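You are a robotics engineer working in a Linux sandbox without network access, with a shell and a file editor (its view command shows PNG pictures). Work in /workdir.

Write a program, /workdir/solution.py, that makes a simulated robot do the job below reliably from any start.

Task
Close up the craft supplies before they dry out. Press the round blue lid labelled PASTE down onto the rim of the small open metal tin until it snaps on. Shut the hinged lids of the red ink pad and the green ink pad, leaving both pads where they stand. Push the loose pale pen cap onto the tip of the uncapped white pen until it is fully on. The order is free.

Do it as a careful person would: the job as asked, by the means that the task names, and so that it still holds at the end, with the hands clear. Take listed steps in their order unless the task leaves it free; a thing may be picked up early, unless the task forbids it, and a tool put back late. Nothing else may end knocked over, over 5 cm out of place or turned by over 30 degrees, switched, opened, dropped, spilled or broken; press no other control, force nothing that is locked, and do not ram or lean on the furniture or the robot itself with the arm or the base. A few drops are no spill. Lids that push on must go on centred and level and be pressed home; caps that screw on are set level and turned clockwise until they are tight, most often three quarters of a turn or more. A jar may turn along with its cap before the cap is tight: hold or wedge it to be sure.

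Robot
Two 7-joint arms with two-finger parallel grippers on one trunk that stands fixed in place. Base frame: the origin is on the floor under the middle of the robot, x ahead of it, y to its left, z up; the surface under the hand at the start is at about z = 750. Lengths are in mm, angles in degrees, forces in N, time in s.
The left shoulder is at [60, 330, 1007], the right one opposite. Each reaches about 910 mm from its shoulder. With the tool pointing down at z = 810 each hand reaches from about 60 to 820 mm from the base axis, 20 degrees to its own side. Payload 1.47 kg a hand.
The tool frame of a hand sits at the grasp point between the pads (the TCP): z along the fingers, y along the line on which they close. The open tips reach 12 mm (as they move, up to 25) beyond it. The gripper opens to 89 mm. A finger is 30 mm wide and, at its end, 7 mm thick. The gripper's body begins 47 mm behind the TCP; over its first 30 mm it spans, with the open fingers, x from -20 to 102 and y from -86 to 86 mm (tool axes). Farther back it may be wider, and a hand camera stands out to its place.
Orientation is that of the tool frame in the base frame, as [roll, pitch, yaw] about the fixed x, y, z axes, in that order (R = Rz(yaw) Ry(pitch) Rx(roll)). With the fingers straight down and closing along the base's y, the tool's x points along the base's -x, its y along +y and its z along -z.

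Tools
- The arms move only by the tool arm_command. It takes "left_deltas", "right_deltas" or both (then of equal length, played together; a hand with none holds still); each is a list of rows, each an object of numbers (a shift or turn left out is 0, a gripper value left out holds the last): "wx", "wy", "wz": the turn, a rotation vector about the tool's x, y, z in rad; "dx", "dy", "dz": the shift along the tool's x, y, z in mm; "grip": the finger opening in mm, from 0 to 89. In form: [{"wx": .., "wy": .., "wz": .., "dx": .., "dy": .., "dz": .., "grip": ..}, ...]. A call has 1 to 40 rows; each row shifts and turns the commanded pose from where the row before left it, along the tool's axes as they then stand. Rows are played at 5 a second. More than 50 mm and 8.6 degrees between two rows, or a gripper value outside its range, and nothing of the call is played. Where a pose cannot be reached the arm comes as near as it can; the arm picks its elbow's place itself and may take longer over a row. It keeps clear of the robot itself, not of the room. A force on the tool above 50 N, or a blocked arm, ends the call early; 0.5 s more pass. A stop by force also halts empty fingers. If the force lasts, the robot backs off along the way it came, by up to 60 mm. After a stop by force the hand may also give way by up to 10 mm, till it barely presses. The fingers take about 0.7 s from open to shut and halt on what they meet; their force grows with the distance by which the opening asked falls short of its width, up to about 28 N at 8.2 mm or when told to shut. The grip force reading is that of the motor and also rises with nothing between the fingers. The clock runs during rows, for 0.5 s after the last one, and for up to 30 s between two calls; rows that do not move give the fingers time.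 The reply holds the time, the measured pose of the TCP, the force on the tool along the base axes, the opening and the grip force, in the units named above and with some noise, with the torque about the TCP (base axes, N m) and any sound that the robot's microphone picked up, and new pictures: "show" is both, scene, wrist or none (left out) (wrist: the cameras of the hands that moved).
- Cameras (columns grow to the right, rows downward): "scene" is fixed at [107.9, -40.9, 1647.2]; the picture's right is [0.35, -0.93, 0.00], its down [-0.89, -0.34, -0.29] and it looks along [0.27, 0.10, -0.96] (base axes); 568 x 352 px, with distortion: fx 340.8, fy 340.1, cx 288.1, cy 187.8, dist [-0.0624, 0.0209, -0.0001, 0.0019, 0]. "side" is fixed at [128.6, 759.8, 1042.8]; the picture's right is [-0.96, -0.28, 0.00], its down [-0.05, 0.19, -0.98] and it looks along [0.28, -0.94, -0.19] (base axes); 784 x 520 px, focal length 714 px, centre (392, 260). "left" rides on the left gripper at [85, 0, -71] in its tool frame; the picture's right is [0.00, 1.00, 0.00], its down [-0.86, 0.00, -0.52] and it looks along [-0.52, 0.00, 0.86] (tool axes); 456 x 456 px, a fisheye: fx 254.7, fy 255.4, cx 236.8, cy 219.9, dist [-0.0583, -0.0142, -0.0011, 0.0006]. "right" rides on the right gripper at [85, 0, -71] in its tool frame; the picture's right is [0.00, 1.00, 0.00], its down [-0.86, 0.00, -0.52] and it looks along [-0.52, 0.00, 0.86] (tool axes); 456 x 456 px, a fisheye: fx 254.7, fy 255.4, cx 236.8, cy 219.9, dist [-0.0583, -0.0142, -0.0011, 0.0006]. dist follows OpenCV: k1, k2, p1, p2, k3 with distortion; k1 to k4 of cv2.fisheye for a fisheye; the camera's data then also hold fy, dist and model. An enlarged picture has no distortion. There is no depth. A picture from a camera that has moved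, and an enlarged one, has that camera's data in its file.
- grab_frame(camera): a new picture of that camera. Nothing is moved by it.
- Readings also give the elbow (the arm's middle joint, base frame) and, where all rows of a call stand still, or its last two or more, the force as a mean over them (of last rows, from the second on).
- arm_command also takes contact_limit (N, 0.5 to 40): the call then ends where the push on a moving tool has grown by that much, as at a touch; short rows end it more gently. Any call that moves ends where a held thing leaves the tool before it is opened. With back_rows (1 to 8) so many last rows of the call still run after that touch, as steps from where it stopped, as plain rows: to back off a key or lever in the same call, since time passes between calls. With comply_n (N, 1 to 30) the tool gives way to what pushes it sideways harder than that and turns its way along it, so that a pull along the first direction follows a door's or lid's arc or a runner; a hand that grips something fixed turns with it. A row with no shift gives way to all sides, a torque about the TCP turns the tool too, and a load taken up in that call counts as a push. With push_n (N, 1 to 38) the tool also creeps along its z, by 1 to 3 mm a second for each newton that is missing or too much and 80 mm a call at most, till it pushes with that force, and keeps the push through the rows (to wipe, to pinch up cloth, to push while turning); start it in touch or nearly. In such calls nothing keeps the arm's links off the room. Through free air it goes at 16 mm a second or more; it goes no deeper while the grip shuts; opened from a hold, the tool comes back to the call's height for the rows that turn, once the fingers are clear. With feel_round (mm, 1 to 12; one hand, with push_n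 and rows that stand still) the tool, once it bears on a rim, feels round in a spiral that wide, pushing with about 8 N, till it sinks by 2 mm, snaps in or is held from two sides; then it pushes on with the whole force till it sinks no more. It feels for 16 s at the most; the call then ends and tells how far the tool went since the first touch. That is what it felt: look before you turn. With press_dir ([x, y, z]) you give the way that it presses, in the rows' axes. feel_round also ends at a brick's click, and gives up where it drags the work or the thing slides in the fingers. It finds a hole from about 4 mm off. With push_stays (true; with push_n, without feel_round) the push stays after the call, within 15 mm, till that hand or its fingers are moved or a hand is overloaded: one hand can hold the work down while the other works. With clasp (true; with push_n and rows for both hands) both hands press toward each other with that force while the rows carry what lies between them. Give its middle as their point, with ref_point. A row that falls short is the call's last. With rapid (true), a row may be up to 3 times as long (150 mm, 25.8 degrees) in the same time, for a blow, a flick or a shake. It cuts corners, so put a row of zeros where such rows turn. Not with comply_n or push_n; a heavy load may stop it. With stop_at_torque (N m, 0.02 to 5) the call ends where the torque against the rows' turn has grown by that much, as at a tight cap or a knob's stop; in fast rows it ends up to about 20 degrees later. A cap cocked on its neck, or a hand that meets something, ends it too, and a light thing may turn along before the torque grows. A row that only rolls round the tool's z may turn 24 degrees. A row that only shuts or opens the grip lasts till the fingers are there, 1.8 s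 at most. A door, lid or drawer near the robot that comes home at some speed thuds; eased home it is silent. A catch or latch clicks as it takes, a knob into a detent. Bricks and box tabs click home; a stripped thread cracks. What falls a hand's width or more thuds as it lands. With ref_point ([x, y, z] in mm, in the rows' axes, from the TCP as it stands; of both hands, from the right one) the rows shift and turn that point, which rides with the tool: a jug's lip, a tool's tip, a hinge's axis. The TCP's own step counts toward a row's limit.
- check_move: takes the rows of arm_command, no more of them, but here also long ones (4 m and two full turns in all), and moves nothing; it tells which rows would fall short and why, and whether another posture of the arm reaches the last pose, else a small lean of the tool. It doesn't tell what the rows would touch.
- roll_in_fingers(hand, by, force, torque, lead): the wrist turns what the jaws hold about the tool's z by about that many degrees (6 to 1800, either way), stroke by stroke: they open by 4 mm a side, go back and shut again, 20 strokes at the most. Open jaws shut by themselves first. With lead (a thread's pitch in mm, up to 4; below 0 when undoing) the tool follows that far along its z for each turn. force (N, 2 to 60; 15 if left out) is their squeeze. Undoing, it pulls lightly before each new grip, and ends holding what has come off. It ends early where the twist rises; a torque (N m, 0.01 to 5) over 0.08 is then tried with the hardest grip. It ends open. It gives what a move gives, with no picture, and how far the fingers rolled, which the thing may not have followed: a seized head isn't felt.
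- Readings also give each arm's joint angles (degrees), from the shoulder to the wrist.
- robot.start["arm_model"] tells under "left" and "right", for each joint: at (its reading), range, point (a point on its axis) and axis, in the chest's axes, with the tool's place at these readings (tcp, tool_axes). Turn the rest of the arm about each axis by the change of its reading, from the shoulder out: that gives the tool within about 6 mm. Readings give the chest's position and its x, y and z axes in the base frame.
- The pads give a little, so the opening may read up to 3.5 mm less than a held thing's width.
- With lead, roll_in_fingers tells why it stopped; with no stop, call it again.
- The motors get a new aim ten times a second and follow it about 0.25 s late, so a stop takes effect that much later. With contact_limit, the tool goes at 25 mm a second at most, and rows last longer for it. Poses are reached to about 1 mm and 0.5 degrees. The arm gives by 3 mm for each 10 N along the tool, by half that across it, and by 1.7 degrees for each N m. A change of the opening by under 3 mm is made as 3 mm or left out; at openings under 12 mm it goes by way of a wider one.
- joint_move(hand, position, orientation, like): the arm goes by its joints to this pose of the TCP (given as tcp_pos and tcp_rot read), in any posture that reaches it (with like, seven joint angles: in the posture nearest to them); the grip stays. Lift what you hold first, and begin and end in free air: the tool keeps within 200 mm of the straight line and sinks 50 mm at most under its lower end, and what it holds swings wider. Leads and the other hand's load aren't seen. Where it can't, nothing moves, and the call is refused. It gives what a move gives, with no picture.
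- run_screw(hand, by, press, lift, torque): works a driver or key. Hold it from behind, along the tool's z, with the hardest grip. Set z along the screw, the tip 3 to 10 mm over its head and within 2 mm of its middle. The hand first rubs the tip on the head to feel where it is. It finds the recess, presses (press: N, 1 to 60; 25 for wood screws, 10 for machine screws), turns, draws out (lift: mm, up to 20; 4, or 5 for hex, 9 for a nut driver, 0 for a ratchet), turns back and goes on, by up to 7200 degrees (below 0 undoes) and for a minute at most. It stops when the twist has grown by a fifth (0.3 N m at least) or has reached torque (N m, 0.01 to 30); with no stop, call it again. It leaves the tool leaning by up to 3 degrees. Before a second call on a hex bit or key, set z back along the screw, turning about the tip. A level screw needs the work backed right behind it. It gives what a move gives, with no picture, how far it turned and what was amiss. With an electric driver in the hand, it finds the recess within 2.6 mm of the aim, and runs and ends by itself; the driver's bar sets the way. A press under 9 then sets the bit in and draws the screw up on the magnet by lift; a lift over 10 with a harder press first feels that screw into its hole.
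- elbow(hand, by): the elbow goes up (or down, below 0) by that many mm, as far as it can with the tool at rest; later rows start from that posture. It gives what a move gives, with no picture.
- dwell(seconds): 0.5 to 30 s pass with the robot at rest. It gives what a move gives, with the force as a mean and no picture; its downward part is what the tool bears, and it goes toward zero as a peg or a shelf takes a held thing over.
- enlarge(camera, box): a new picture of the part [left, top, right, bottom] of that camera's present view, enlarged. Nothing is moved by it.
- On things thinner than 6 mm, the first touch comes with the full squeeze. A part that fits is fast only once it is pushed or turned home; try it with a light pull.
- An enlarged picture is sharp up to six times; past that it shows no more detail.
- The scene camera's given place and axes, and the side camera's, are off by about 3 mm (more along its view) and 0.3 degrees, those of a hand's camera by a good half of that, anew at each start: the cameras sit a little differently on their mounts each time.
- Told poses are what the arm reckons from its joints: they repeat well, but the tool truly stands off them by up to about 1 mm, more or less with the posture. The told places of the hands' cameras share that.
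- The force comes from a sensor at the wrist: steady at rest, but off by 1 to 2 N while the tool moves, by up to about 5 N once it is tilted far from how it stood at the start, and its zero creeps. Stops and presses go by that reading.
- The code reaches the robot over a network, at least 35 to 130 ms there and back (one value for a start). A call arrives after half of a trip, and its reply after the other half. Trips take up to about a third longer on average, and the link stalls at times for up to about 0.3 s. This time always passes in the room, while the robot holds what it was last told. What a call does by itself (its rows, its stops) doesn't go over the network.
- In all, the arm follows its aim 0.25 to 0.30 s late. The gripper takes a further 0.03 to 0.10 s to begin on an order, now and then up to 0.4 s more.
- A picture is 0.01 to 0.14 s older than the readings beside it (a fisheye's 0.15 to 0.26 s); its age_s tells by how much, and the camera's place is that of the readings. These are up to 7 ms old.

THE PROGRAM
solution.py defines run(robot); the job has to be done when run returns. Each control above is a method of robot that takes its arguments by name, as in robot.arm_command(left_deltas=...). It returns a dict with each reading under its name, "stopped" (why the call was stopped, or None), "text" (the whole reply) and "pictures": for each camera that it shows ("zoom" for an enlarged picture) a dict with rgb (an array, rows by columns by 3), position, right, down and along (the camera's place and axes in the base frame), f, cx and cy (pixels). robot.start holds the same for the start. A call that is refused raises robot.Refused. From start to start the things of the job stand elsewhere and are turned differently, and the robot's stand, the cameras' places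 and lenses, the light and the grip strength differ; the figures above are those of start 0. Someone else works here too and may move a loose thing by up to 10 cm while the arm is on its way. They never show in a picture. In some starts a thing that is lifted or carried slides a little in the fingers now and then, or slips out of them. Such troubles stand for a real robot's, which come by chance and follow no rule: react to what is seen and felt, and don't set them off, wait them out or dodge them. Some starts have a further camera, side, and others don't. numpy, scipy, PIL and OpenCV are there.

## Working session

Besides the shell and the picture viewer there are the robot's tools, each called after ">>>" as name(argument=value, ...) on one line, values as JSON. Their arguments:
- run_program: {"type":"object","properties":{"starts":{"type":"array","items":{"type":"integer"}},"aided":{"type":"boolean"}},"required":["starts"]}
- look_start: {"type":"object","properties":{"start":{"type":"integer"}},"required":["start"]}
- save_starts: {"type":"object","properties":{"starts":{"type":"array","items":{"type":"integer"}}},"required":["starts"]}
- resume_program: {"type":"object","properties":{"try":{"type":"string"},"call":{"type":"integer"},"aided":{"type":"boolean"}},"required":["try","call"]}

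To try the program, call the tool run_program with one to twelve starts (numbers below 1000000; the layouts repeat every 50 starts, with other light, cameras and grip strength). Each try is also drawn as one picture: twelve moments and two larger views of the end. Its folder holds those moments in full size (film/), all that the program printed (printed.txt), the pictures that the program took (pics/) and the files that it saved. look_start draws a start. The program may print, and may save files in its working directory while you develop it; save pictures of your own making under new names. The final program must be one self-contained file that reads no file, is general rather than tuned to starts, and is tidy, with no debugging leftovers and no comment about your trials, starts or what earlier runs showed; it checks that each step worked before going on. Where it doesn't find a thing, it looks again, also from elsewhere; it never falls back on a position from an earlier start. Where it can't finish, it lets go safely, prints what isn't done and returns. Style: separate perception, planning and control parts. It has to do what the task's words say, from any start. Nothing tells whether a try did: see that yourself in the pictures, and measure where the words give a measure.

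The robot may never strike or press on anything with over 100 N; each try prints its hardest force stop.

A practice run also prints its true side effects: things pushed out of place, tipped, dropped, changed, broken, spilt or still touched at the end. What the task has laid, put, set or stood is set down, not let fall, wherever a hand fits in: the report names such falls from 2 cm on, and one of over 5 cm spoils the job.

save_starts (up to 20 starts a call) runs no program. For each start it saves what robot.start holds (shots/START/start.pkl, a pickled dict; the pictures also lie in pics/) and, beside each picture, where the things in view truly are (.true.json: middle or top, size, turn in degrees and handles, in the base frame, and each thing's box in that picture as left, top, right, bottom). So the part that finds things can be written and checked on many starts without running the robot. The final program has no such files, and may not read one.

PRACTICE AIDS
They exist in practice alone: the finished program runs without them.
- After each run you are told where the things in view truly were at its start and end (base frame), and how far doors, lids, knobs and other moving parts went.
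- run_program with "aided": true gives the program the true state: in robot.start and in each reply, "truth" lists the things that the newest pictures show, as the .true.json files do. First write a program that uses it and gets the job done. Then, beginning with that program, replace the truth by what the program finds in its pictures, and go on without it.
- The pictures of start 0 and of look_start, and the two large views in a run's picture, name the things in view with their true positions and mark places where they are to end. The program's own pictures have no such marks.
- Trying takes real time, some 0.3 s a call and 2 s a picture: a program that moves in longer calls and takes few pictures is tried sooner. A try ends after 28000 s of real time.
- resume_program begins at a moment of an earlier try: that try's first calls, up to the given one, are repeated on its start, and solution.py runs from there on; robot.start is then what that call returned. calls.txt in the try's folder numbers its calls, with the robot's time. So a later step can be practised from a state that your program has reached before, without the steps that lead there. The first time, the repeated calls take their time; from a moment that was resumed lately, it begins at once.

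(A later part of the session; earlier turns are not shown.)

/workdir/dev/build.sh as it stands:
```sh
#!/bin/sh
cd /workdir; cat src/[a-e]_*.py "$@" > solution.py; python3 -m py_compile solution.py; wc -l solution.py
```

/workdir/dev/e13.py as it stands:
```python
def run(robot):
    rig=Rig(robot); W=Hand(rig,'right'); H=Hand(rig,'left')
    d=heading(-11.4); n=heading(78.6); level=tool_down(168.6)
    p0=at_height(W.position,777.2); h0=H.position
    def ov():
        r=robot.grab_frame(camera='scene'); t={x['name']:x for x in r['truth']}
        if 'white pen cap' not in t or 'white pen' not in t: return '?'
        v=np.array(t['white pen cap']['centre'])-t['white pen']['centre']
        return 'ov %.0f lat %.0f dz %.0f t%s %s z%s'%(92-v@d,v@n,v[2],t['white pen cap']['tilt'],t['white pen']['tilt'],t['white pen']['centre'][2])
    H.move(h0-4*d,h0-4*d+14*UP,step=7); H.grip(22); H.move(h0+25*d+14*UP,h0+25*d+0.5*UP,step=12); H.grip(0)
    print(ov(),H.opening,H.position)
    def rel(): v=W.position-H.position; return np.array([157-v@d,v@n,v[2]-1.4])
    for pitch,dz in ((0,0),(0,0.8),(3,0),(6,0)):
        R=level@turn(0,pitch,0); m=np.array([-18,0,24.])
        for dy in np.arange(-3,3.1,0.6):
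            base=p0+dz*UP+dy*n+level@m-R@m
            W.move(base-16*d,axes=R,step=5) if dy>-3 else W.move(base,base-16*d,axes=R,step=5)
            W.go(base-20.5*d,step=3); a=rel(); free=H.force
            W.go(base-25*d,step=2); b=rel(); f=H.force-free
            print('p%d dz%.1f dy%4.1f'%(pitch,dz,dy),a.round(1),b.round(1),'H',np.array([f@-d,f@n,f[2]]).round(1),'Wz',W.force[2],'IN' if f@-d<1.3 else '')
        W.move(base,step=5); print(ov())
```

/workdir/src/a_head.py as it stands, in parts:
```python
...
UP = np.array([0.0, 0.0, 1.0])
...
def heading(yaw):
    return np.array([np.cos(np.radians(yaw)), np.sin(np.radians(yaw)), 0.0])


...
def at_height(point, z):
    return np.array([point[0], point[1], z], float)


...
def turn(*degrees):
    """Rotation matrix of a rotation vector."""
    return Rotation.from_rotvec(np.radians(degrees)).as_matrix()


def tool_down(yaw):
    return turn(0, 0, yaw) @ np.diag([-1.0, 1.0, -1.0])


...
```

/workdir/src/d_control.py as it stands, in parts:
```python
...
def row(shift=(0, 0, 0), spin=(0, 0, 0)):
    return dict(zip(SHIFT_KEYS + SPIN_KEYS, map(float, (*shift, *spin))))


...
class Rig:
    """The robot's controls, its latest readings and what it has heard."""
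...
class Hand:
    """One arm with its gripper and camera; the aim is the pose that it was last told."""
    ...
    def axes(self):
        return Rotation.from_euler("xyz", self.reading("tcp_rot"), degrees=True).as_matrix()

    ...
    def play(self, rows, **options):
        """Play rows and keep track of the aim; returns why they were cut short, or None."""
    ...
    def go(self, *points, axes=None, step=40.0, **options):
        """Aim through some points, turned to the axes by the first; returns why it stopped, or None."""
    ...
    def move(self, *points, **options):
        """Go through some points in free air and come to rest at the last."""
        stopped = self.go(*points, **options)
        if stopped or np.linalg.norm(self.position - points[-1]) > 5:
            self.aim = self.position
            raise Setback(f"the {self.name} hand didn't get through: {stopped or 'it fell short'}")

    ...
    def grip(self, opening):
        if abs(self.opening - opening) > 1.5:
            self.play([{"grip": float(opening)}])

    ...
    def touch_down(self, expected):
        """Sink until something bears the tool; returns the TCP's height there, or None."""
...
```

>>> resume_program(try="015_start1", call=150, aided=true)

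```text
start 1: the program crashed; ended at 235 s after 6 calls; force stops 0; side effects: white pen is still touched; white pen cap is still touched; picture: runs/018_start1/film.png
truly, at the start (base frame, mm): paste tin middle [351.0, 189.0, 761.0], turned -42.0 degrees; lid of the red ink pad middle [479.0, 200.0, 789.0], turned to 95.0 degrees (shut 0.0, open 125.0); lid of the green ink pad middle [478.0, -240.0, 789.0], turned to 95.0 degrees (shut 0.0, open 125.0); white pen middle [446.0, 7.0, 754.0], turned -102.0 degrees; leaf sticker middle [630.0, 201.0, 771.0], its own corners [[623.0, 214.0, 771.0], [623.0, 197.0, 770.0], [637.0, 187.0, 771.0], [636.0, 204.0, 771.0]], 100% lying open; orange flower sticker middle [627.0, 244.0, 771.0], its own corners [[614.0, 252.0, 771.0], [612.0, 239.0, 771.0], [638.0, 235.0, 771.0], [636.0, 254.0, 771.0]], 100% lying open; pink flower sticker middle [649.0, 175.0, 771.0], its own corners [[641.0, 188.0, 771.0], [637.0, 168.0, 770.0], [657.0, 163.0, 771.0], [660.0, 183.0, 771.0]], 100% lying open; red ink pad middle [440.0, 200.0, 756.0], turned -90.0 degrees; amber flower sticker middle [658.0, 217.0, 771.0], its own corners [[648.0, 229.0, 771.0], [646.0, 208.0, 771.0], [672.0, 211.0, 772.0], [669.0, 226.0, 772.0]], 100% lying open; olive sprig sticker middle [663.0, 259.0, 772.0], its own corners [[655.0, 273.0, 772.0], [653.0, 244.0, 772.0], [670.0, 248.0, 772.0], [674.0, 273.0, 772.0]], 100% lying open; leaf sticker middle [688.0, 190.0, 772.0], its own corners [[682.0, 199.0, 772.0], [681.0, 176.0, 771.0], [693.0, 182.0, 772.0], [694.0, 203.0, 772.0]], 100% lying open; green ink pad middle [440.0, -240.0, 756.0], turned -90.0 degrees; flower sticker book middle [684.0, 234.0, 761.0], turned -59.0 degrees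; green elastic of the sticker book middle [691.0, 152.0, 755.0], its own corners [[665.0, 142.0, 751.0], [669.0, 130.0, 751.0], [684.0, 138.0, 752.0], [728.0, 183.0, 759.0]], 61% lying open; mint flower sticker middle [714.0, 212.0, 772.0], its own corners [[708.0, 224.0, 772.0], [706.0, 201.0, 772.0], [724.0, 203.0, 772.0], [723.0, 221.0, 773.0]], 100% lying open; scrap of backing paper middle [585.0, -285.0, 751.0], its own corners [[565.0, -269.0, 752.0], [573.0, -308.0, 752.0], [605.0, -301.0, 751.0], [596.0, -262.0, 751.0]], 100% lying open
truly, at the end (base frame, mm): paste tin middle [351.0, 189.0, 761.0], turned -42.0 degrees; lid of the red ink pad middle [438.0, 200.0, 765.0], turned to -0.0 degrees (shut 0.0, open 125.0); lid of the green ink pad middle [438.0, -240.0, 765.0], turned to -0.0 degrees (shut 0.0, open 125.0); white pen middle [441.0, 7.0, 754.0], turned -101.0 degrees; white pen cap middle [531.0, -14.0, 757.0], turned -94.0 degrees; paste tin lid middle [351.0, 189.0, 771.0], turned -110.0 degrees; red ink pad middle [438.0, 200.0, 756.0], turned -90.0 degrees; bake cookies sticker middle [654.0, -189.0, 753.0], its own corners [[654.0, -174.0, 753.0], [640.0, -209.0, 753.0], [654.0, -203.0, 753.0], [668.0, -168.0, 753.0]], 100% lying open; buy gifts sticker middle [617.0, -213.0, 753.0], its own corners [[616.0, -200.0, 753.0], [605.0, -229.0, 753.0], [618.0, -225.0, 753.0], [630.0, -196.0, 753.0]], 100% lying open; pink flower sticker middle [649.0, 175.0, 771.0], its own corners [[641.0, 188.0, 771.0], [637.0, 168.0, 770.0], [657.0, 163.0, 771.0], [660.0, 183.0, 771.0]], 100% lying open; green elastic of the sticker book middle [691.0, 152.0, 755.0], its own corners [[665.0, 142.0, 751.0], [669.0, 130.0, 751.0], [684.0, 138.0, 752.0],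 [728.0, 183.0, 759.0]], 61% lying open; leaf sticker middle [630.0, 201.0, 771.0], its own corners [[623.0, 214.0, 771.0], [623.0, 197.0, 770.0], [637.0, 187.0, 771.0], [636.0, 204.0, 771.0]], 100% lying open; holly sticker middle [686.0, -200.0, 753.0], its own corners [[677.0, -193.0, 753.0], [681.0, -217.0, 753.0], [690.0, -215.0, 753.0], [696.0, -187.0, 753.0]], 100% lying open; green ink pad middle [438.0, -240.0, 756.0], turned -90.0 degrees; sticker palette board middle [674.0, -221.0, 751.0], turned -117.0 degrees; leaf sticker middle [688.0, 190.0, 772.0], its own corners [[682.0, 199.0, 772.0], [681.0, 176.0, 771.0], [693.0, 182.0, 772.0], [694.0, 203.0, 772.0]], 100% lying open
truly, parts that move: lid of the red ink pad turns from 0 (shut) to 125 (open) degrees: 95 at the start, -0 to 95 on the way, -0 at the end; lid of the green ink pad turns from 0 (shut) to 125 (open) degrees: 95 at the start, -0 to 95 on the way, -0 at the end
ov -4 lat 1 dz 2 t90 90 z754.0 8.9 [389.4  18.4 775.8]
Traceback (most recent call last):
  File "solution.py", line 1334, in run
    W.move(base-16*d,axes=R,step=5) if dy>-3 else W.move(base,base-16*d,axes=R,step=5)
                                                  ~~~~~~^^^^^^^^^^^^^^^^^^^^^^^^^^^^^^
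  File "solution.py", line 763, in move
    raise Setback(f"the {self.name} hand didn't get through: {stopped or 'it fell short'}")
<run_path>.Setback: the right hand didn't get through: it fell short
```

```bash
cd /workdir && python3 - <<'E'
s=open('dev/e13.py').read()
s=s.replace("            W.move(base-16*d,axes=R,step=5) if dy>-3 else W.move(base,base-16*d,axes=R,step=5)\n","            W.go(base-16*d,axes=R,step=5)\n")
s=s.replace("    for pitch,dz in","    W.go(p0-n*0.5,p0-n*0.5-16*d,step=4); print(W.force,H.force,ov())\n    for pitch,dz in").replace("W.move(base,step=5); print(ov())","W.go(base-16*d,step=5); print(ov())").replace("np.arange(-3,3.1,0.6)","np.arange(-3,2.1,0.5)").replace("((0,0),(0,0.8),(3,0),(6,0))","((0,0),(3,0),(6,0),(0,-1),(0,0.8))")
open('dev/e13.py','w').write(s)
E
dev/build.sh dev/e13.py
```

```text
1339 solution.py
```

>>> resume_program(try="015_start1", call=150, aided=true)

```text
start 1: the program ran to its end; ended at 446 s after 182 calls; force stops 0; side effects: white pen is still touched; white pen cap is still touched; picture: runs/019_start1/film.png
truly, at the start (base frame, mm): paste tin middle [351.0, 189.0, 761.0], turned -42.0 degrees; lid of the red ink pad middle [479.0, 200.0, 789.0], turned to 95.0 degrees (shut 0.0, open 125.0); lid of the green ink pad middle [478.0, -240.0, 789.0], turned to 95.0 degrees (shut 0.0, open 125.0); white pen middle [446.0, 7.0, 754.0], turned -102.0 degrees; leaf sticker middle [630.0, 201.0, 771.0], its own corners [[623.0, 214.0, 771.0], [623.0, 197.0, 770.0], [637.0, 187.0, 771.0], [636.0, 204.0, 771.0]], 100% lying open; orange flower sticker middle [627.0, 244.0, 771.0], its own corners [[614.0, 252.0, 771.0], [612.0, 239.0, 771.0], [638.0, 235.0, 771.0], [636.0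, 254.0, 771.0]], 100% lying open; pink flower sticker middle [649.0, 175.0, 771.0], its own corners [[641.0, 188.0, 771.0], [637.0, 168.0, 770.0], [657.0, 163.0, 771.0], [660.0, 183.0, 771.0]], 100% lying open; red ink pad middle [440.0, 200.0, 756.0], turned -90.0 degrees; amber flower sticker middle [658.0, 217.0, 771.0], its own corners [[648.0, 229.0, 771.0], [646.0, 208.0, 771.0], [672.0, 211.0, 772.0], [669.0, 226.0, 772.0]], 100% lying open; olive sprig sticker middle [663.0, 259.0, 772.0], its own corners [[655.0, 273.0, 772.0], [653.0, 244.0, 772.0], [670.0, 248.0, 772.0], [674.0, 273.0, 772.0]], 100% lying open; leaf sticker middle [688.0, 190.0, 772.0], its own corners [[682.0, 199.0, 772.0], [681.0, 176.0, 771.0], [693.0, 182.0, 772.0], [694.0, 203.0, 772.0]], 100% lying open; green ink pad middle [440.0, -240.0, 756.0], turned -90.0 degrees; flower sticker book middle [684.0, 234.0, 761.0], turned -59.0 degrees; green elastic of the sticker book middle [691.0, 152.0, 755.0], its own corners [[665.0, 142.0, 751.0], [669.0, 130.0, 751.0], [684.0, 138.0, 752.0], [728.0, 183.0, 759.0]], 61% lying open; mint flower sticker middle [714.0, 212.0, 772.0], its own corners [[708.0, 224.0, 772.0], [706.0, 201.0, 772.0], [724.0, 203.0, 772.0], [723.0, 221.0, 773.0]], 100% lying open; scrap of backing paper middle [585.0, -285.0, 751.0], its own corners [[565.0, -269.0, 752.0], [573.0, -308.0, 752.0], [605.0, -301.0, 751.0], [596.0, -262.0, 751.0]], 100% lying open
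truly, at the end (base frame, mm): paste tin middle [351.0, 189.0, 761.0], turned -42.0 degrees; lid of the red ink pad middle [438.0, 200.0, 765.0], turned to -0.0 degrees (shut 0.0, open 125.0); lid of the green ink pad middle [438.0, -240.0, 765.0], turned to -0.0 degrees (shut 0.0, open 125.0); white pen middle [447.0, 9.0, 756.0], turned -95.0 degrees; white pen cap middle [526.0, -4.0, 757.0], turned -100.0 degrees; paste tin lid middle [351.0, 189.0, 771.0], turned -110.0 degrees; red ink pad middle [438.0, 200.0, 756.0], turned -90.0 degrees; pink flower sticker middle [649.0, 175.0, 771.0], its own corners [[641.0, 188.0, 771.0], [637.0, 168.0, 770.0], [657.0, 163.0, 771.0], [660.0, 183.0, 771.0]], 100% lying open; bake cookies sticker middle [654.0, -189.0, 753.0], its own corners [[654.0, -174.0, 753.0], [640.0, -209.0, 753.0], [654.0, -203.0, 753.0], [668.0, -168.0, 753.0]], 100% lying open; green elastic of the sticker book middle [691.0, 152.0, 755.0], its own corners [[665.0, 142.0, 751.0], [669.0, 130.0, 751.0], [684.0, 138.0, 752.0], [728.0, 183.0, 759.0]], 61% lying open; buy gifts sticker middle [617.0, -213.0, 753.0], its own corners [[616.0, -200.0, 753.0], [605.0, -229.0, 753.0], [618.0, -225.0, 753.0], [630.0, -196.0, 753.0]], 100% lying open; leaf sticker middle [630.0, 201.0, 771.0], its own corners [[623.0, 214.0, 771.0], [623.0, 197.0, 770.0], [637.0, 187.0, 771.0], [636.0, 204.0, 771.0]], 100% lying open; holly sticker middle [686.0, -200.0, 753.0], its own corners [[677.0, -193.0, 753.0], [681.0, -217.0, 753.0], [690.0, -215.0, 753.0], [696.0, -187.0, 753.0]], 100% lying open; leaf sticker middle [688.0, 190.0, 772.0], its own corners [[682.0, 199.0, 772.0], [681.0, 176.0, 771.0], [693.0, 182.0, 772.0], [694.0, 203.0, 772.0]], 100% lying open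; green ink pad middle [438.0, -240.0, 756.0], turned -90.0 degrees; amber flower sticker middle [658.0, 217.0, 771.0], its own corners [[648.0, 229.0, 771.0], [646.0, 208.0, 771.0], [672.0, 211.0, 772.0], [669.0, 226.0, 772.0]], 100% lying open
truly, parts that move: lid of the red ink pad turns from 0 (shut) to 125 (open) degrees: 95 at the start, -0 to 95 on the way, -0 at the end; lid of the green ink pad turns from 0 (shut) to 125 (open) degrees: 95 at the start, -0 to 95 on the way, -0 at the end
0.7 -0.1] Wz 0.4 IN
p6 dz0.0 dy-2.0 [16.8 -1.1  2.6] [17.6 -1.4  3.1] H [ 3.1 -0.4  1.3] Wz -1.2 
p6 dz0.0 dy-1.5 [16.9 -0.8  2. ] [17.7 -0.8  3. ] H [ 3.6 -0.   1.7] Wz -1.0 
p6 dz0.0 dy-1.0 [16.7 -0.1  2.6] [21.2 -0.4  2.4] H [-0.2  0.2 -0.1] Wz -0.3 IN
p6 dz0.0 dy-0.5 [16.7  0.2  2.4] [21.4 -0.2  2.4] H [ 0.6  0.1 -0.2] Wz -0.4 IN
p6 dz0.0 dy 0.0 [16.7  0.5  2.5] [21.3  0.4  2.3] H [0.6 0.6 0.3] Wz 0.0 IN
p6 dz0.0 dy 0.5 [16.6  0.9  2.6] [21.2  1.   2.3] H [0.6 0.7 0.1] Wz -0.3 IN
p6 dz0.0 dy 1.0 [16.8  1.4  2.5] [17.5  0.8  2.5] H [3.  0.  1.2] Wz -0.4 
p6 dz0.0 dy 1.5 [16.5  2.   2.3] [17.4  1.6  2.5] H [ 2.3 -0.1  0.8] Wz -0.5 
p6 dz0.0 dy 2.0 [15.5  2.2  2.5] [17.4  1.4  2.6] H [ 2.8 -0.1  1.2] Wz -0.6 
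ov 12 lat 3 dz 2 t84 90 z755.0
p0 dz-1.0 dy-3.0 [13.8 -0.9 -0.4] [14.8 -1.7 -0.1] H [ 3.5 -0.5  1.3] Wz -1.7 
p0 dz-1.0 dy-2.5 [13.9 -0.9 -0.5] [14.8 -1.3 -0.3] H [ 2.7 -0.   1.1] Wz -2.0 
p0 dz-1.0 dy-2.0 [13.6 -0.4 -0.4] [14.8 -1.  -0.2] H [ 3.5 -0.4  1.6] Wz -1.8 
p0 dz-1.0 dy-1.5 [13.9 -0.5 -0.3] [14.8 -0.5 -0.1] H [ 3.2 -0.   1.4] Wz -1.7 
p0 dz-1.0 dy-1.0 [13.9  0.2 -0.4] [14.7 -0.2  0.1] H [3.  0.3 1.1] Wz -1.6 
p0 dz-1.0 dy-0.5 [13.4  0.6 -0.2] [14.6  0.4 -0.2] H [2.8 0.1 1. ] Wz -1.5 
p0 dz-1.0 dy 0.0 [13.5  1.  -0.3] [14.8  0.5 -0. ] H [3.  0.2 1.1] Wz -1.6 
p0 dz-1.0 dy 0.5 [13.   1.1 -0. ] [14.6  1.  -0.5] H [2.5 0.2 1.4] Wz -1.4 
p0 dz-1.0 dy 1.0 [13.6  1.5 -0.1] [14.5  1.3 -0. ] H [3.  0.4 1.2] Wz -1.3 
p0 dz-1.0 dy 1.5 [13.4  1.8 -0.1] [14.8  1.4 -0.5] H [2.5 0.6 1. ] Wz -1.0 
p0 dz-1.0 dy 2.0 [12.2  2.4 -0. ] [14.7  2.   0.3] H [1.3 0.4 0.9] Wz -0.6 IN
ov 12 lat 3 dz 1 t90 89 z755.0
p0 dz0.8 dy-3.0 [13.6 -0.9  0.4] [14.6 -1.2  1.2] H [ 3.1 -0.3  0.7] Wz -2.4 
p0 dz0.8 dy-2.5 [14.3 -0.3  1.1] [14.9 -1.1  1.4] H [ 3.3 -0.3  1. ] Wz -1.6 
p0 dz0.8 dy-2.0 [14.  -0.2  1.6] [14.7 -0.9  1.3] H [ 3.5 -0.1  1.6] Wz -1.5 
p0 dz0.8 dy-1.5 [13.7 -0.1  1.4] [14.6 -0.3  1.5] H [3.3 0.2 1.4] Wz -1.9 
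p0 dz0.8 dy-1.0 [13.8  1.   1.4] [14.9  0.3  1.4] H [3.3 0.3 1.4] Wz -1.9 
p0 dz0.8 dy-0.5 [13.9  0.7  1.1] [14.3  0.8  1.3] H [ 2.9 -0.2  1.2] Wz -1.8 
p0 dz0.8 dy 0.0 [14.7  1.2  0.8] [15.   0.8  1.6] H [2.7 0.3 1.5] Wz -2.1 
p0 dz0.8 dy 0.5 [14.1  1.3  0.7] [15.   0.8  1.6] H [3.  0.  1.3] Wz -2.0 
p0 dz0.8 dy 1.0 [13.1  2.1  1.1] [14.9  1.5  1.7] H [1.9 0.2 1.2] Wz -1.8 
p0 dz0.8 dy 1.5 [13.3  2.   1.3] [15.   1.6  1.6] H [1.9 0.4 0.8] Wz -1.9 
p0 dz0.8 dy 2.0 [12.9  2.3  1.2] [15.   1.8  1.5] H [1.7 0.5 1.1] Wz -1.1 
ov 12 lat 3 dz 1 t90 89 z756.0
```

```bash
cd /workdir && head -28 runs/019_start1/printed.txt
```

```text
ov -4 lat 1 dz 2 t90 90 z754.0 8.9 [388.9  18.4 776. ]
[ 0.1  0.5 -0.4] [-0.1 -0.3  0.1] ov 13 lat 1 dz 0 t90 90 z755.0
p0 dz0.0 dy-3.0 [14.5 -2.  -0.5] [14.4 -2.3 -0.4] H [2.9 0.2 0.6] Wz -1.6 
p0 dz0.0 dy-2.5 [14.  -1.9 -0.7] [14.7 -2.5 -0.1] H [ 3.7 -0.3  1.2] Wz -1.6 
p0 dz0.0 dy-2.0 [14.4 -1.4 -0.7] [14.7 -2.  -0.4] H [ 3.5 -0.3  1.3] Wz -1.5 
p0 dz0.0 dy-1.5 [14.6 -1.2 -0.4] [14.6 -1.4 -0.2] H [3.7 0.1 1.4] Wz -1.4 
p0 dz0.0 dy-1.0 [14.8 -0.7 -0.5] [14.9 -1.1 -0.1] H [ 4.1 -0.6  1.5] Wz -1.3 
p0 dz0.0 dy-0.5 [14.4 -0.2 -0.2] [14.7 -0.5 -0.4] H [4.  0.2 2. ] Wz -1.6 
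p0 dz0.0 dy 0.0 [14.5 -0.  -0.3] [14.9 -0.5 -0.5] H [ 3.7 -0.3  1.6] Wz -1.1 
p0 dz0.0 dy 0.5 [14.3 -0.1 -0.3] [14.7 -0.2 -0.4] H [ 3.7 -0.4  1.4] Wz -1.4 
p0 dz0.0 dy 1.0 [14.6  0.7 -0.2] [14.8  0.2 -0.2] H [ 4.1 -0.2  1.7] Wz -1.7 
p0 dz0.0 dy 1.5 [14.6  0.6 -0. ] [14.8  0.3 -0.1] H [ 3.  -0.3  1.5] Wz -1.7 
p0 dz0.0 dy 2.0 [14.3  0.9 -0.4] [14.7  0.5 -0.4] H [ 3.8 -0.   1.6] Wz -1.6 
ov 14 lat 1 dz 0 t90 89 z755.0
p3 dz0.0 dy-3.0 [15.6 -2.4  1.1] [15.9 -2.7  1.4] H [3.7 0.2 1.7] Wz -0.6 
p3 dz0.0 dy-2.5 [15.8 -1.6  0.8] [16.1 -2.1  0.9] H [3.4 0.2 1.5] Wz 0.0 
p3 dz0.0 dy-2.0 [15.7 -1.6  0.9] [15.9 -2.   1.2] H [3.7 0.2 1.5] Wz -0.5 
p3 dz0.0 dy-1.5 [15.4 -0.8  1. ] [23.  -0.5  0.5] H [-2.3 -0.1 -0.5] Wz 1.2 IN
p3 dz0.0 dy-1.0 [15.6 -0.6  0.9] [16.1 -1.   1.4] H [ 3.6 -0.3  1.4] Wz -1.3 
p3 dz0.0 dy-0.5 [16.  -0.1  1. ] [16.  -0.7  1.4] H [ 3.3 -0.4  1.5] Wz -1.4 
p3 dz0.0 dy 0.0 [15.7 -0.1  1.2] [15.9 -0.7  1. ] H [ 3.8 -0.   1.2] Wz -1.6 
p3 dz0.0 dy 0.5 [16.   0.4  1. ] [16.2 -0.3  1.3] H [ 3.5 -0.1  1.7] Wz -1.3 
p3 dz0.0 dy 1.0 [15.7  0.5  1.1] [15.9  0.1  1.5] H [ 3.8 -0.2  1.4] Wz -1.6 
p3 dz0.0 dy 1.5 [15.8  0.6  1. ] [16.   0.8  1.6] H [3.7 0.1 1.8] Wz -1.4 
p3 dz0.0 dy 2.0 [15.6  1.2  1.3] [16.   1.   1.6] H [3.5 0.2 1.7] Wz -1.6 
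ov 13 lat 3 dz 1 t87 90 z755.0
p6 dz0.0 dy-3.0 [16.8 -1.9  2.9] [17.2 -2.6  3. ] H [ 3.6 -0.4  1.2] Wz -1.5 
p6 dz0.0 dy-2.5 [17.  -1.3  2.6] [21.4 -1.3  2.5] H [ 0.6 -0.7 -0.1] Wz 0.4 IN
```

```bash
cd /workdir && cat > dev/e14.py <<'E'
def run(robot):
    rig=Rig(robot); W=Hand(rig,'right'); H=Hand(rig,'left')
    d=heading(-11.4); n=heading(78.6); level=tool_down(168.6)
    p0=at_height(W.position,777.2)-0.5*n; h0=H.position
    def ov():
        r=robot.grab_frame(camera='scene'); t={x['name']:x for x in r['truth']}
        if 'white pen cap' not in t or 'white pen' not in t: return '?'
        v=np.array(t['white pen cap']['centre'])-t['white pen']['centre']
        return 'ov %.0f lat %.0f dz %.0f t%s'%(92-v@d,v@n,v[2],t['white pen cap']['tilt'])
    M=np.array([-33,0,26.])
    def pose(lip,pitch):
        R=level@turn(0,pitch,0); return lip-R@M,R
    def through(poses,still=2):
        rows=[];P,R=W.aim,W.aim_axes
        for p,r in poses:
            rows.append(row(R.T@(p-P),Rotation.from_matrix(R.T@r).as_rotvec())); P,R=p,r
        return W.play(rows+[row()]*still)
    lip0=p0+level@M
    p,R=pose(lip0+2*UP,10); W.move(p,axes=R); t=W.touch_down(p[2]-3); print('lip touch',t-(p[2]-2))
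    low=lip0+(t-(p[2]-2)+0.7)*UP; W.move(p)
    for dy in (0,1.3,-1.3,0.7,-0.7):
        for pitch in (10,13,7):
            m=low+dy*n
            p,R=pose(m+4*d,pitch); W.move(p,axes=R,step=5)
            s=ov(); free=H.force; F=lambda: round(float((H.force-free)@-d),1)
            A=lambda: round(float(182-(W.position+W.axes@M-H.position)@d-33),1)
            through([pose(m-a*d,pitch) for a in np.linspace(0,24,10)]); log=[F(),A()]
            through([pose(m-(24+3*k)*d+0.5*k*UP,pitch*(1-k)) for k in np.linspace(0.2,1,5)]); log+=[F(),A()]
            print(pitch,dy,s,'|',log,ov(),W.force,W.opening,'IN' if log[2]<2 else '')
            if W.opening<5: return
            W.move(at_height(W.position,777.6),axes=level,step=3)
            H.move(h0-4*d,h0-4*d+14*UP,step=7); H.grip(28); H.move(h0+22*d+14*UP,h0+22*d+0.7*UP,step=12); H.grip(0)
            W.move(p0+10*d+0.5*UP,step=6); H.move(h0+22*d+0.7*UP); H.grip(22); H.move(h0+22*d+14*UP,h0-4*d+14*UP,step=12); H.grip(0); H.move(h0-4*d,h0,step=5)
E
dev/build.sh dev/e14.py
```

```text
1350 solution.py
```

>>> resume_program(try="015_start1", call=150, aided=true)

```text
start 1: the program ran to its end; ended at 554 s after 244 calls; force stops 0; side effects: white pen cap is still touched; picture: runs/020_start1/film.png
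truly, at the start (base frame, mm): paste tin middle [351.0, 189.0, 761.0], turned -42.0 degrees; lid of the red ink pad middle [479.0, 200.0, 789.0], turned to 95.0 degrees (shut 0.0, open 125.0); lid of the green ink pad middle [478.0, -240.0, 789.0], turned to 95.0 degrees (shut 0.0, open 125.0); white pen middle [446.0, 7.0, 754.0], turned -102.0 degrees; leaf sticker middle [630.0, 201.0, 771.0], its own corners [[623.0, 214.0, 771.0], [623.0, 197.0, 770.0], [637.0, 187.0, 771.0], [636.0, 204.0, 771.0]], 100% lying open; orange flower sticker middle [627.0, 244.0, 771.0], its own corners [[614.0, 252.0, 771.0], [612.0, 239.0, 771.0], [638.0, 235.0, 771.0], [636.0, 254.0, 771.0]], 100% lying open; pink flower sticker middle [649.0, 175.0, 771.0], its own corners [[641.0, 188.0, 771.0], [637.0, 168.0, 770.0], [657.0, 163.0, 771.0], [660.0, 183.0, 771.0]], 100% lying open; red ink pad middle [440.0, 200.0, 756.0], turned -90.0 degrees; amber flower sticker middle [658.0, 217.0, 771.0], its own corners [[648.0, 229.0, 771.0], [646.0, 208.0, 771.0], [672.0, 211.0, 772.0], [669.0, 226.0, 772.0]], 100% lying open; olive sprig sticker middle [663.0, 259.0, 772.0], its own corners [[655.0, 273.0, 772.0], [653.0, 244.0, 772.0], [670.0, 248.0, 772.0], [674.0, 273.0, 772.0]], 100% lying open; leaf sticker middle [688.0, 190.0, 772.0], its own corners [[682.0, 199.0, 772.0], [681.0, 176.0, 771.0], [693.0, 182.0, 772.0], [694.0, 203.0, 772.0]], 100% lying open; green ink pad middle [440.0, -240.0, 756.0], turned -90.0 degrees; flower sticker book middle [684.0, 234.0, 761.0], turned -59.0 degrees; green elastic of the sticker book middle [691.0, 152.0, 755.0], its own corners [[665.0, 142.0, 751.0], [669.0, 130.0, 751.0], [684.0, 138.0, 752.0], [728.0, 183.0, 759.0]], 61% lying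 open; mint flower sticker middle [714.0, 212.0, 772.0], its own corners [[708.0, 224.0, 772.0], [706.0, 201.0, 772.0], [724.0, 203.0, 772.0], [723.0, 221.0, 773.0]], 100% lying open; scrap of backing paper middle [585.0, -285.0, 751.0], its own corners [[565.0, -269.0, 752.0], [573.0, -308.0, 752.0], [605.0, -301.0, 751.0], [596.0, -262.0, 751.0]], 100% lying open
truly, at the end (base frame, mm): paste tin middle [351.0, 189.0, 761.0], turned -42.0 degrees; lid of the red ink pad middle [438.0, 200.0, 765.0], turned to -0.0 degrees (shut 0.0, open 125.0); lid of the green ink pad middle [438.0, -240.0, 765.0], turned to -0.0 degrees (shut 0.0, open 125.0); white pen middle [450.0, 6.0, 754.0], turned 79.0 degrees; white pen cap middle [554.0, -13.0, 756.0], turned -102.0 degrees; paste tin lid middle [351.0, 189.0, 771.0], turned -110.0 degrees; red ink pad middle [438.0, 200.0, 756.0], turned -90.0 degrees; bake cookies sticker middle [654.0, -189.0, 753.0], its own corners [[654.0, -174.0, 753.0], [640.0, -209.0, 753.0], [654.0, -203.0, 753.0], [668.0, -168.0, 753.0]], 100% lying open; buy gifts sticker middle [617.0, -213.0, 753.0], its own corners [[616.0, -200.0, 753.0], [605.0, -229.0, 753.0], [618.0, -225.0, 753.0], [630.0, -196.0, 753.0]], 100% lying open; pink flower sticker middle [649.0, 175.0, 771.0], its own corners [[641.0, 188.0, 771.0], [637.0, 168.0, 770.0], [657.0, 163.0, 771.0], [660.0, 183.0, 771.0]], 100% lying open; green elastic of the sticker book middle [691.0, 152.0, 755.0], its own corners [[665.0, 142.0, 751.0], [669.0, 130.0, 751.0], [684.0, 138.0, 752.0], [728.0, 183.0, 759.0]], 61% lying open; holly sticker middle [686.0, -200.0, 753.0], its own corners [[677.0, -193.0, 753.0], [681.0, -217.0, 753.0], [690.0, -215.0, 753.0], [696.0, -187.0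, 753.0]], 100% lying open; leaf sticker middle [630.0, 201.0, 771.0], its own corners [[623.0, 214.0, 771.0], [623.0, 197.0, 770.0], [637.0, 187.0, 771.0], [636.0, 204.0, 771.0]], 100% lying open; sticker palette board middle [674.0, -221.0, 751.0], turned -117.0 degrees; leaf sticker middle [688.0, 190.0, 772.0], its own corners [[682.0, 199.0, 772.0], [681.0, 176.0, 771.0], [693.0, 182.0, 772.0], [694.0, 203.0, 772.0]], 100% lying open; robin sticker middle [665.0, -241.0, 753.0], its own corners [[653.0, -231.0, 753.0], [654.0, -258.0, 753.0], [674.0, -255.0, 753.0], [675.0, -227.0, 753.0]], 100% lying open
truly, parts that move: lid of the red ink pad turns from 0 (shut) to 125 (open) degrees: 95 at the start, -0 to 95 on the way, -0 at the end; lid of the green ink pad turns from 0 (shut) to 125 (open) degrees: 95 at the start, -0 to 95 on the way, -0 at the end
lip touch -0.7353914413262146
10 0 ov -7 lat 1 dz 6 t80 | [1.0, 18.0, -0.1, 21.3] ov 25 lat 0 dz 1 t90 [ 0.   0.3 -0.1] 9.6 IN
13 0 ov -5 lat 1 dz 8 t77 | [2.8, 16.5, -0.3, 21.6] ov 24 lat 1 dz 0 t90 [-0.1  0.1 -0.4] 9.6 IN
7 0 ov -6 lat 0 dz 5 t83 | [3.2, 15.4, 5.0, 15.9] ov 17 lat 1 dz 1 t90 [ 5.8 -0.9 -0.5] 9.6 
10 1.3 ov -8 lat 5 dz 5 t80 | [0.7, 17.4, 0.1, 20.6] ov 22 lat 2 dz 1 t90 [ 0.3 -0.1 -0.1] 9.6 IN
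13 1.3 ov -6 lat 3 dz 7 t77 | [2.7, 15.8, 0.2, 20.6] ov 23 lat 2 dz 1 t90 [ 0.2  0.1 -0.2] 9.6 IN
7 1.3 ov -5 lat 2 dz 4 t83 | [0.1, 17.0, 0.1, 20.5] ov 22 lat 2 dz 1 t90 [0.2 0.2 0.2] 9.6 IN
10 -1.3 ov -7 lat 4 dz 4 t80 | [-0.1, 17.6, 0.1, 20.8] ov 22 lat 1 dz 1 t90 [ 0.1  0.2 -0.2] 9.6 IN
13 -1.3 ov -6 lat 1 dz 6 t77 | [2.7, 15.8, -0.1, 20.0] ov 22 lat 1 dz 1 t90 [ 0.2  0.3 -0.4] 9.6 IN
7 -1.3 ov -6 lat 0 dz 4 t83 | [2.2, 15.8, 4.6, 15.9] ov 17 lat 1 dz 1 t90 [ 5.1 -0.9 -0.6] 9.6 
10 0.7 ov -10 lat 2 dz 5 t80 | [1.1, 15.3, 4.6, 15.7] ov 17 lat 2 dz 1 t90 [ 4.4 -0.8 -0.3] 9.6 
13 0.7 ov -7 lat 3 dz 6 t77 | [2.3, 15.5, 0.0, 20.3] ov 22 lat 2 dz 1 t90 [0.2 0.2 0. ] 9.6 IN
7 0.7 ov -9 lat 2 dz 4 t83 | [-0.1, 15.1, 3.6, 15.6] ov 17 lat 1 dz 1 t90 [ 3.9 -0.1 -0.2] 9.6 
10 -0.7 ov -9 lat 1 dz 5 t80 | [0.0, 15.3, -0.2, 18.8] ov 20 lat 2 dz 1 t90 [ 0.2  0.5 -0.3] 9.6 IN
13 -0.7 ov -6 lat 1 dz 7 t77 | [1.1, 15.4, 0.1, 18.5] ov 20 lat 1 dz 1 t90 [ 0.3  0.3 -0.3] 9.6 IN
7 -0.7 ov -8 lat 2 dz 4 t83 | [0.1, 14.8, 0.2, 18.3] ov 20 lat 1 dz 1 t90 [ 0.3 -0.6  1.4] 9.6 IN
```

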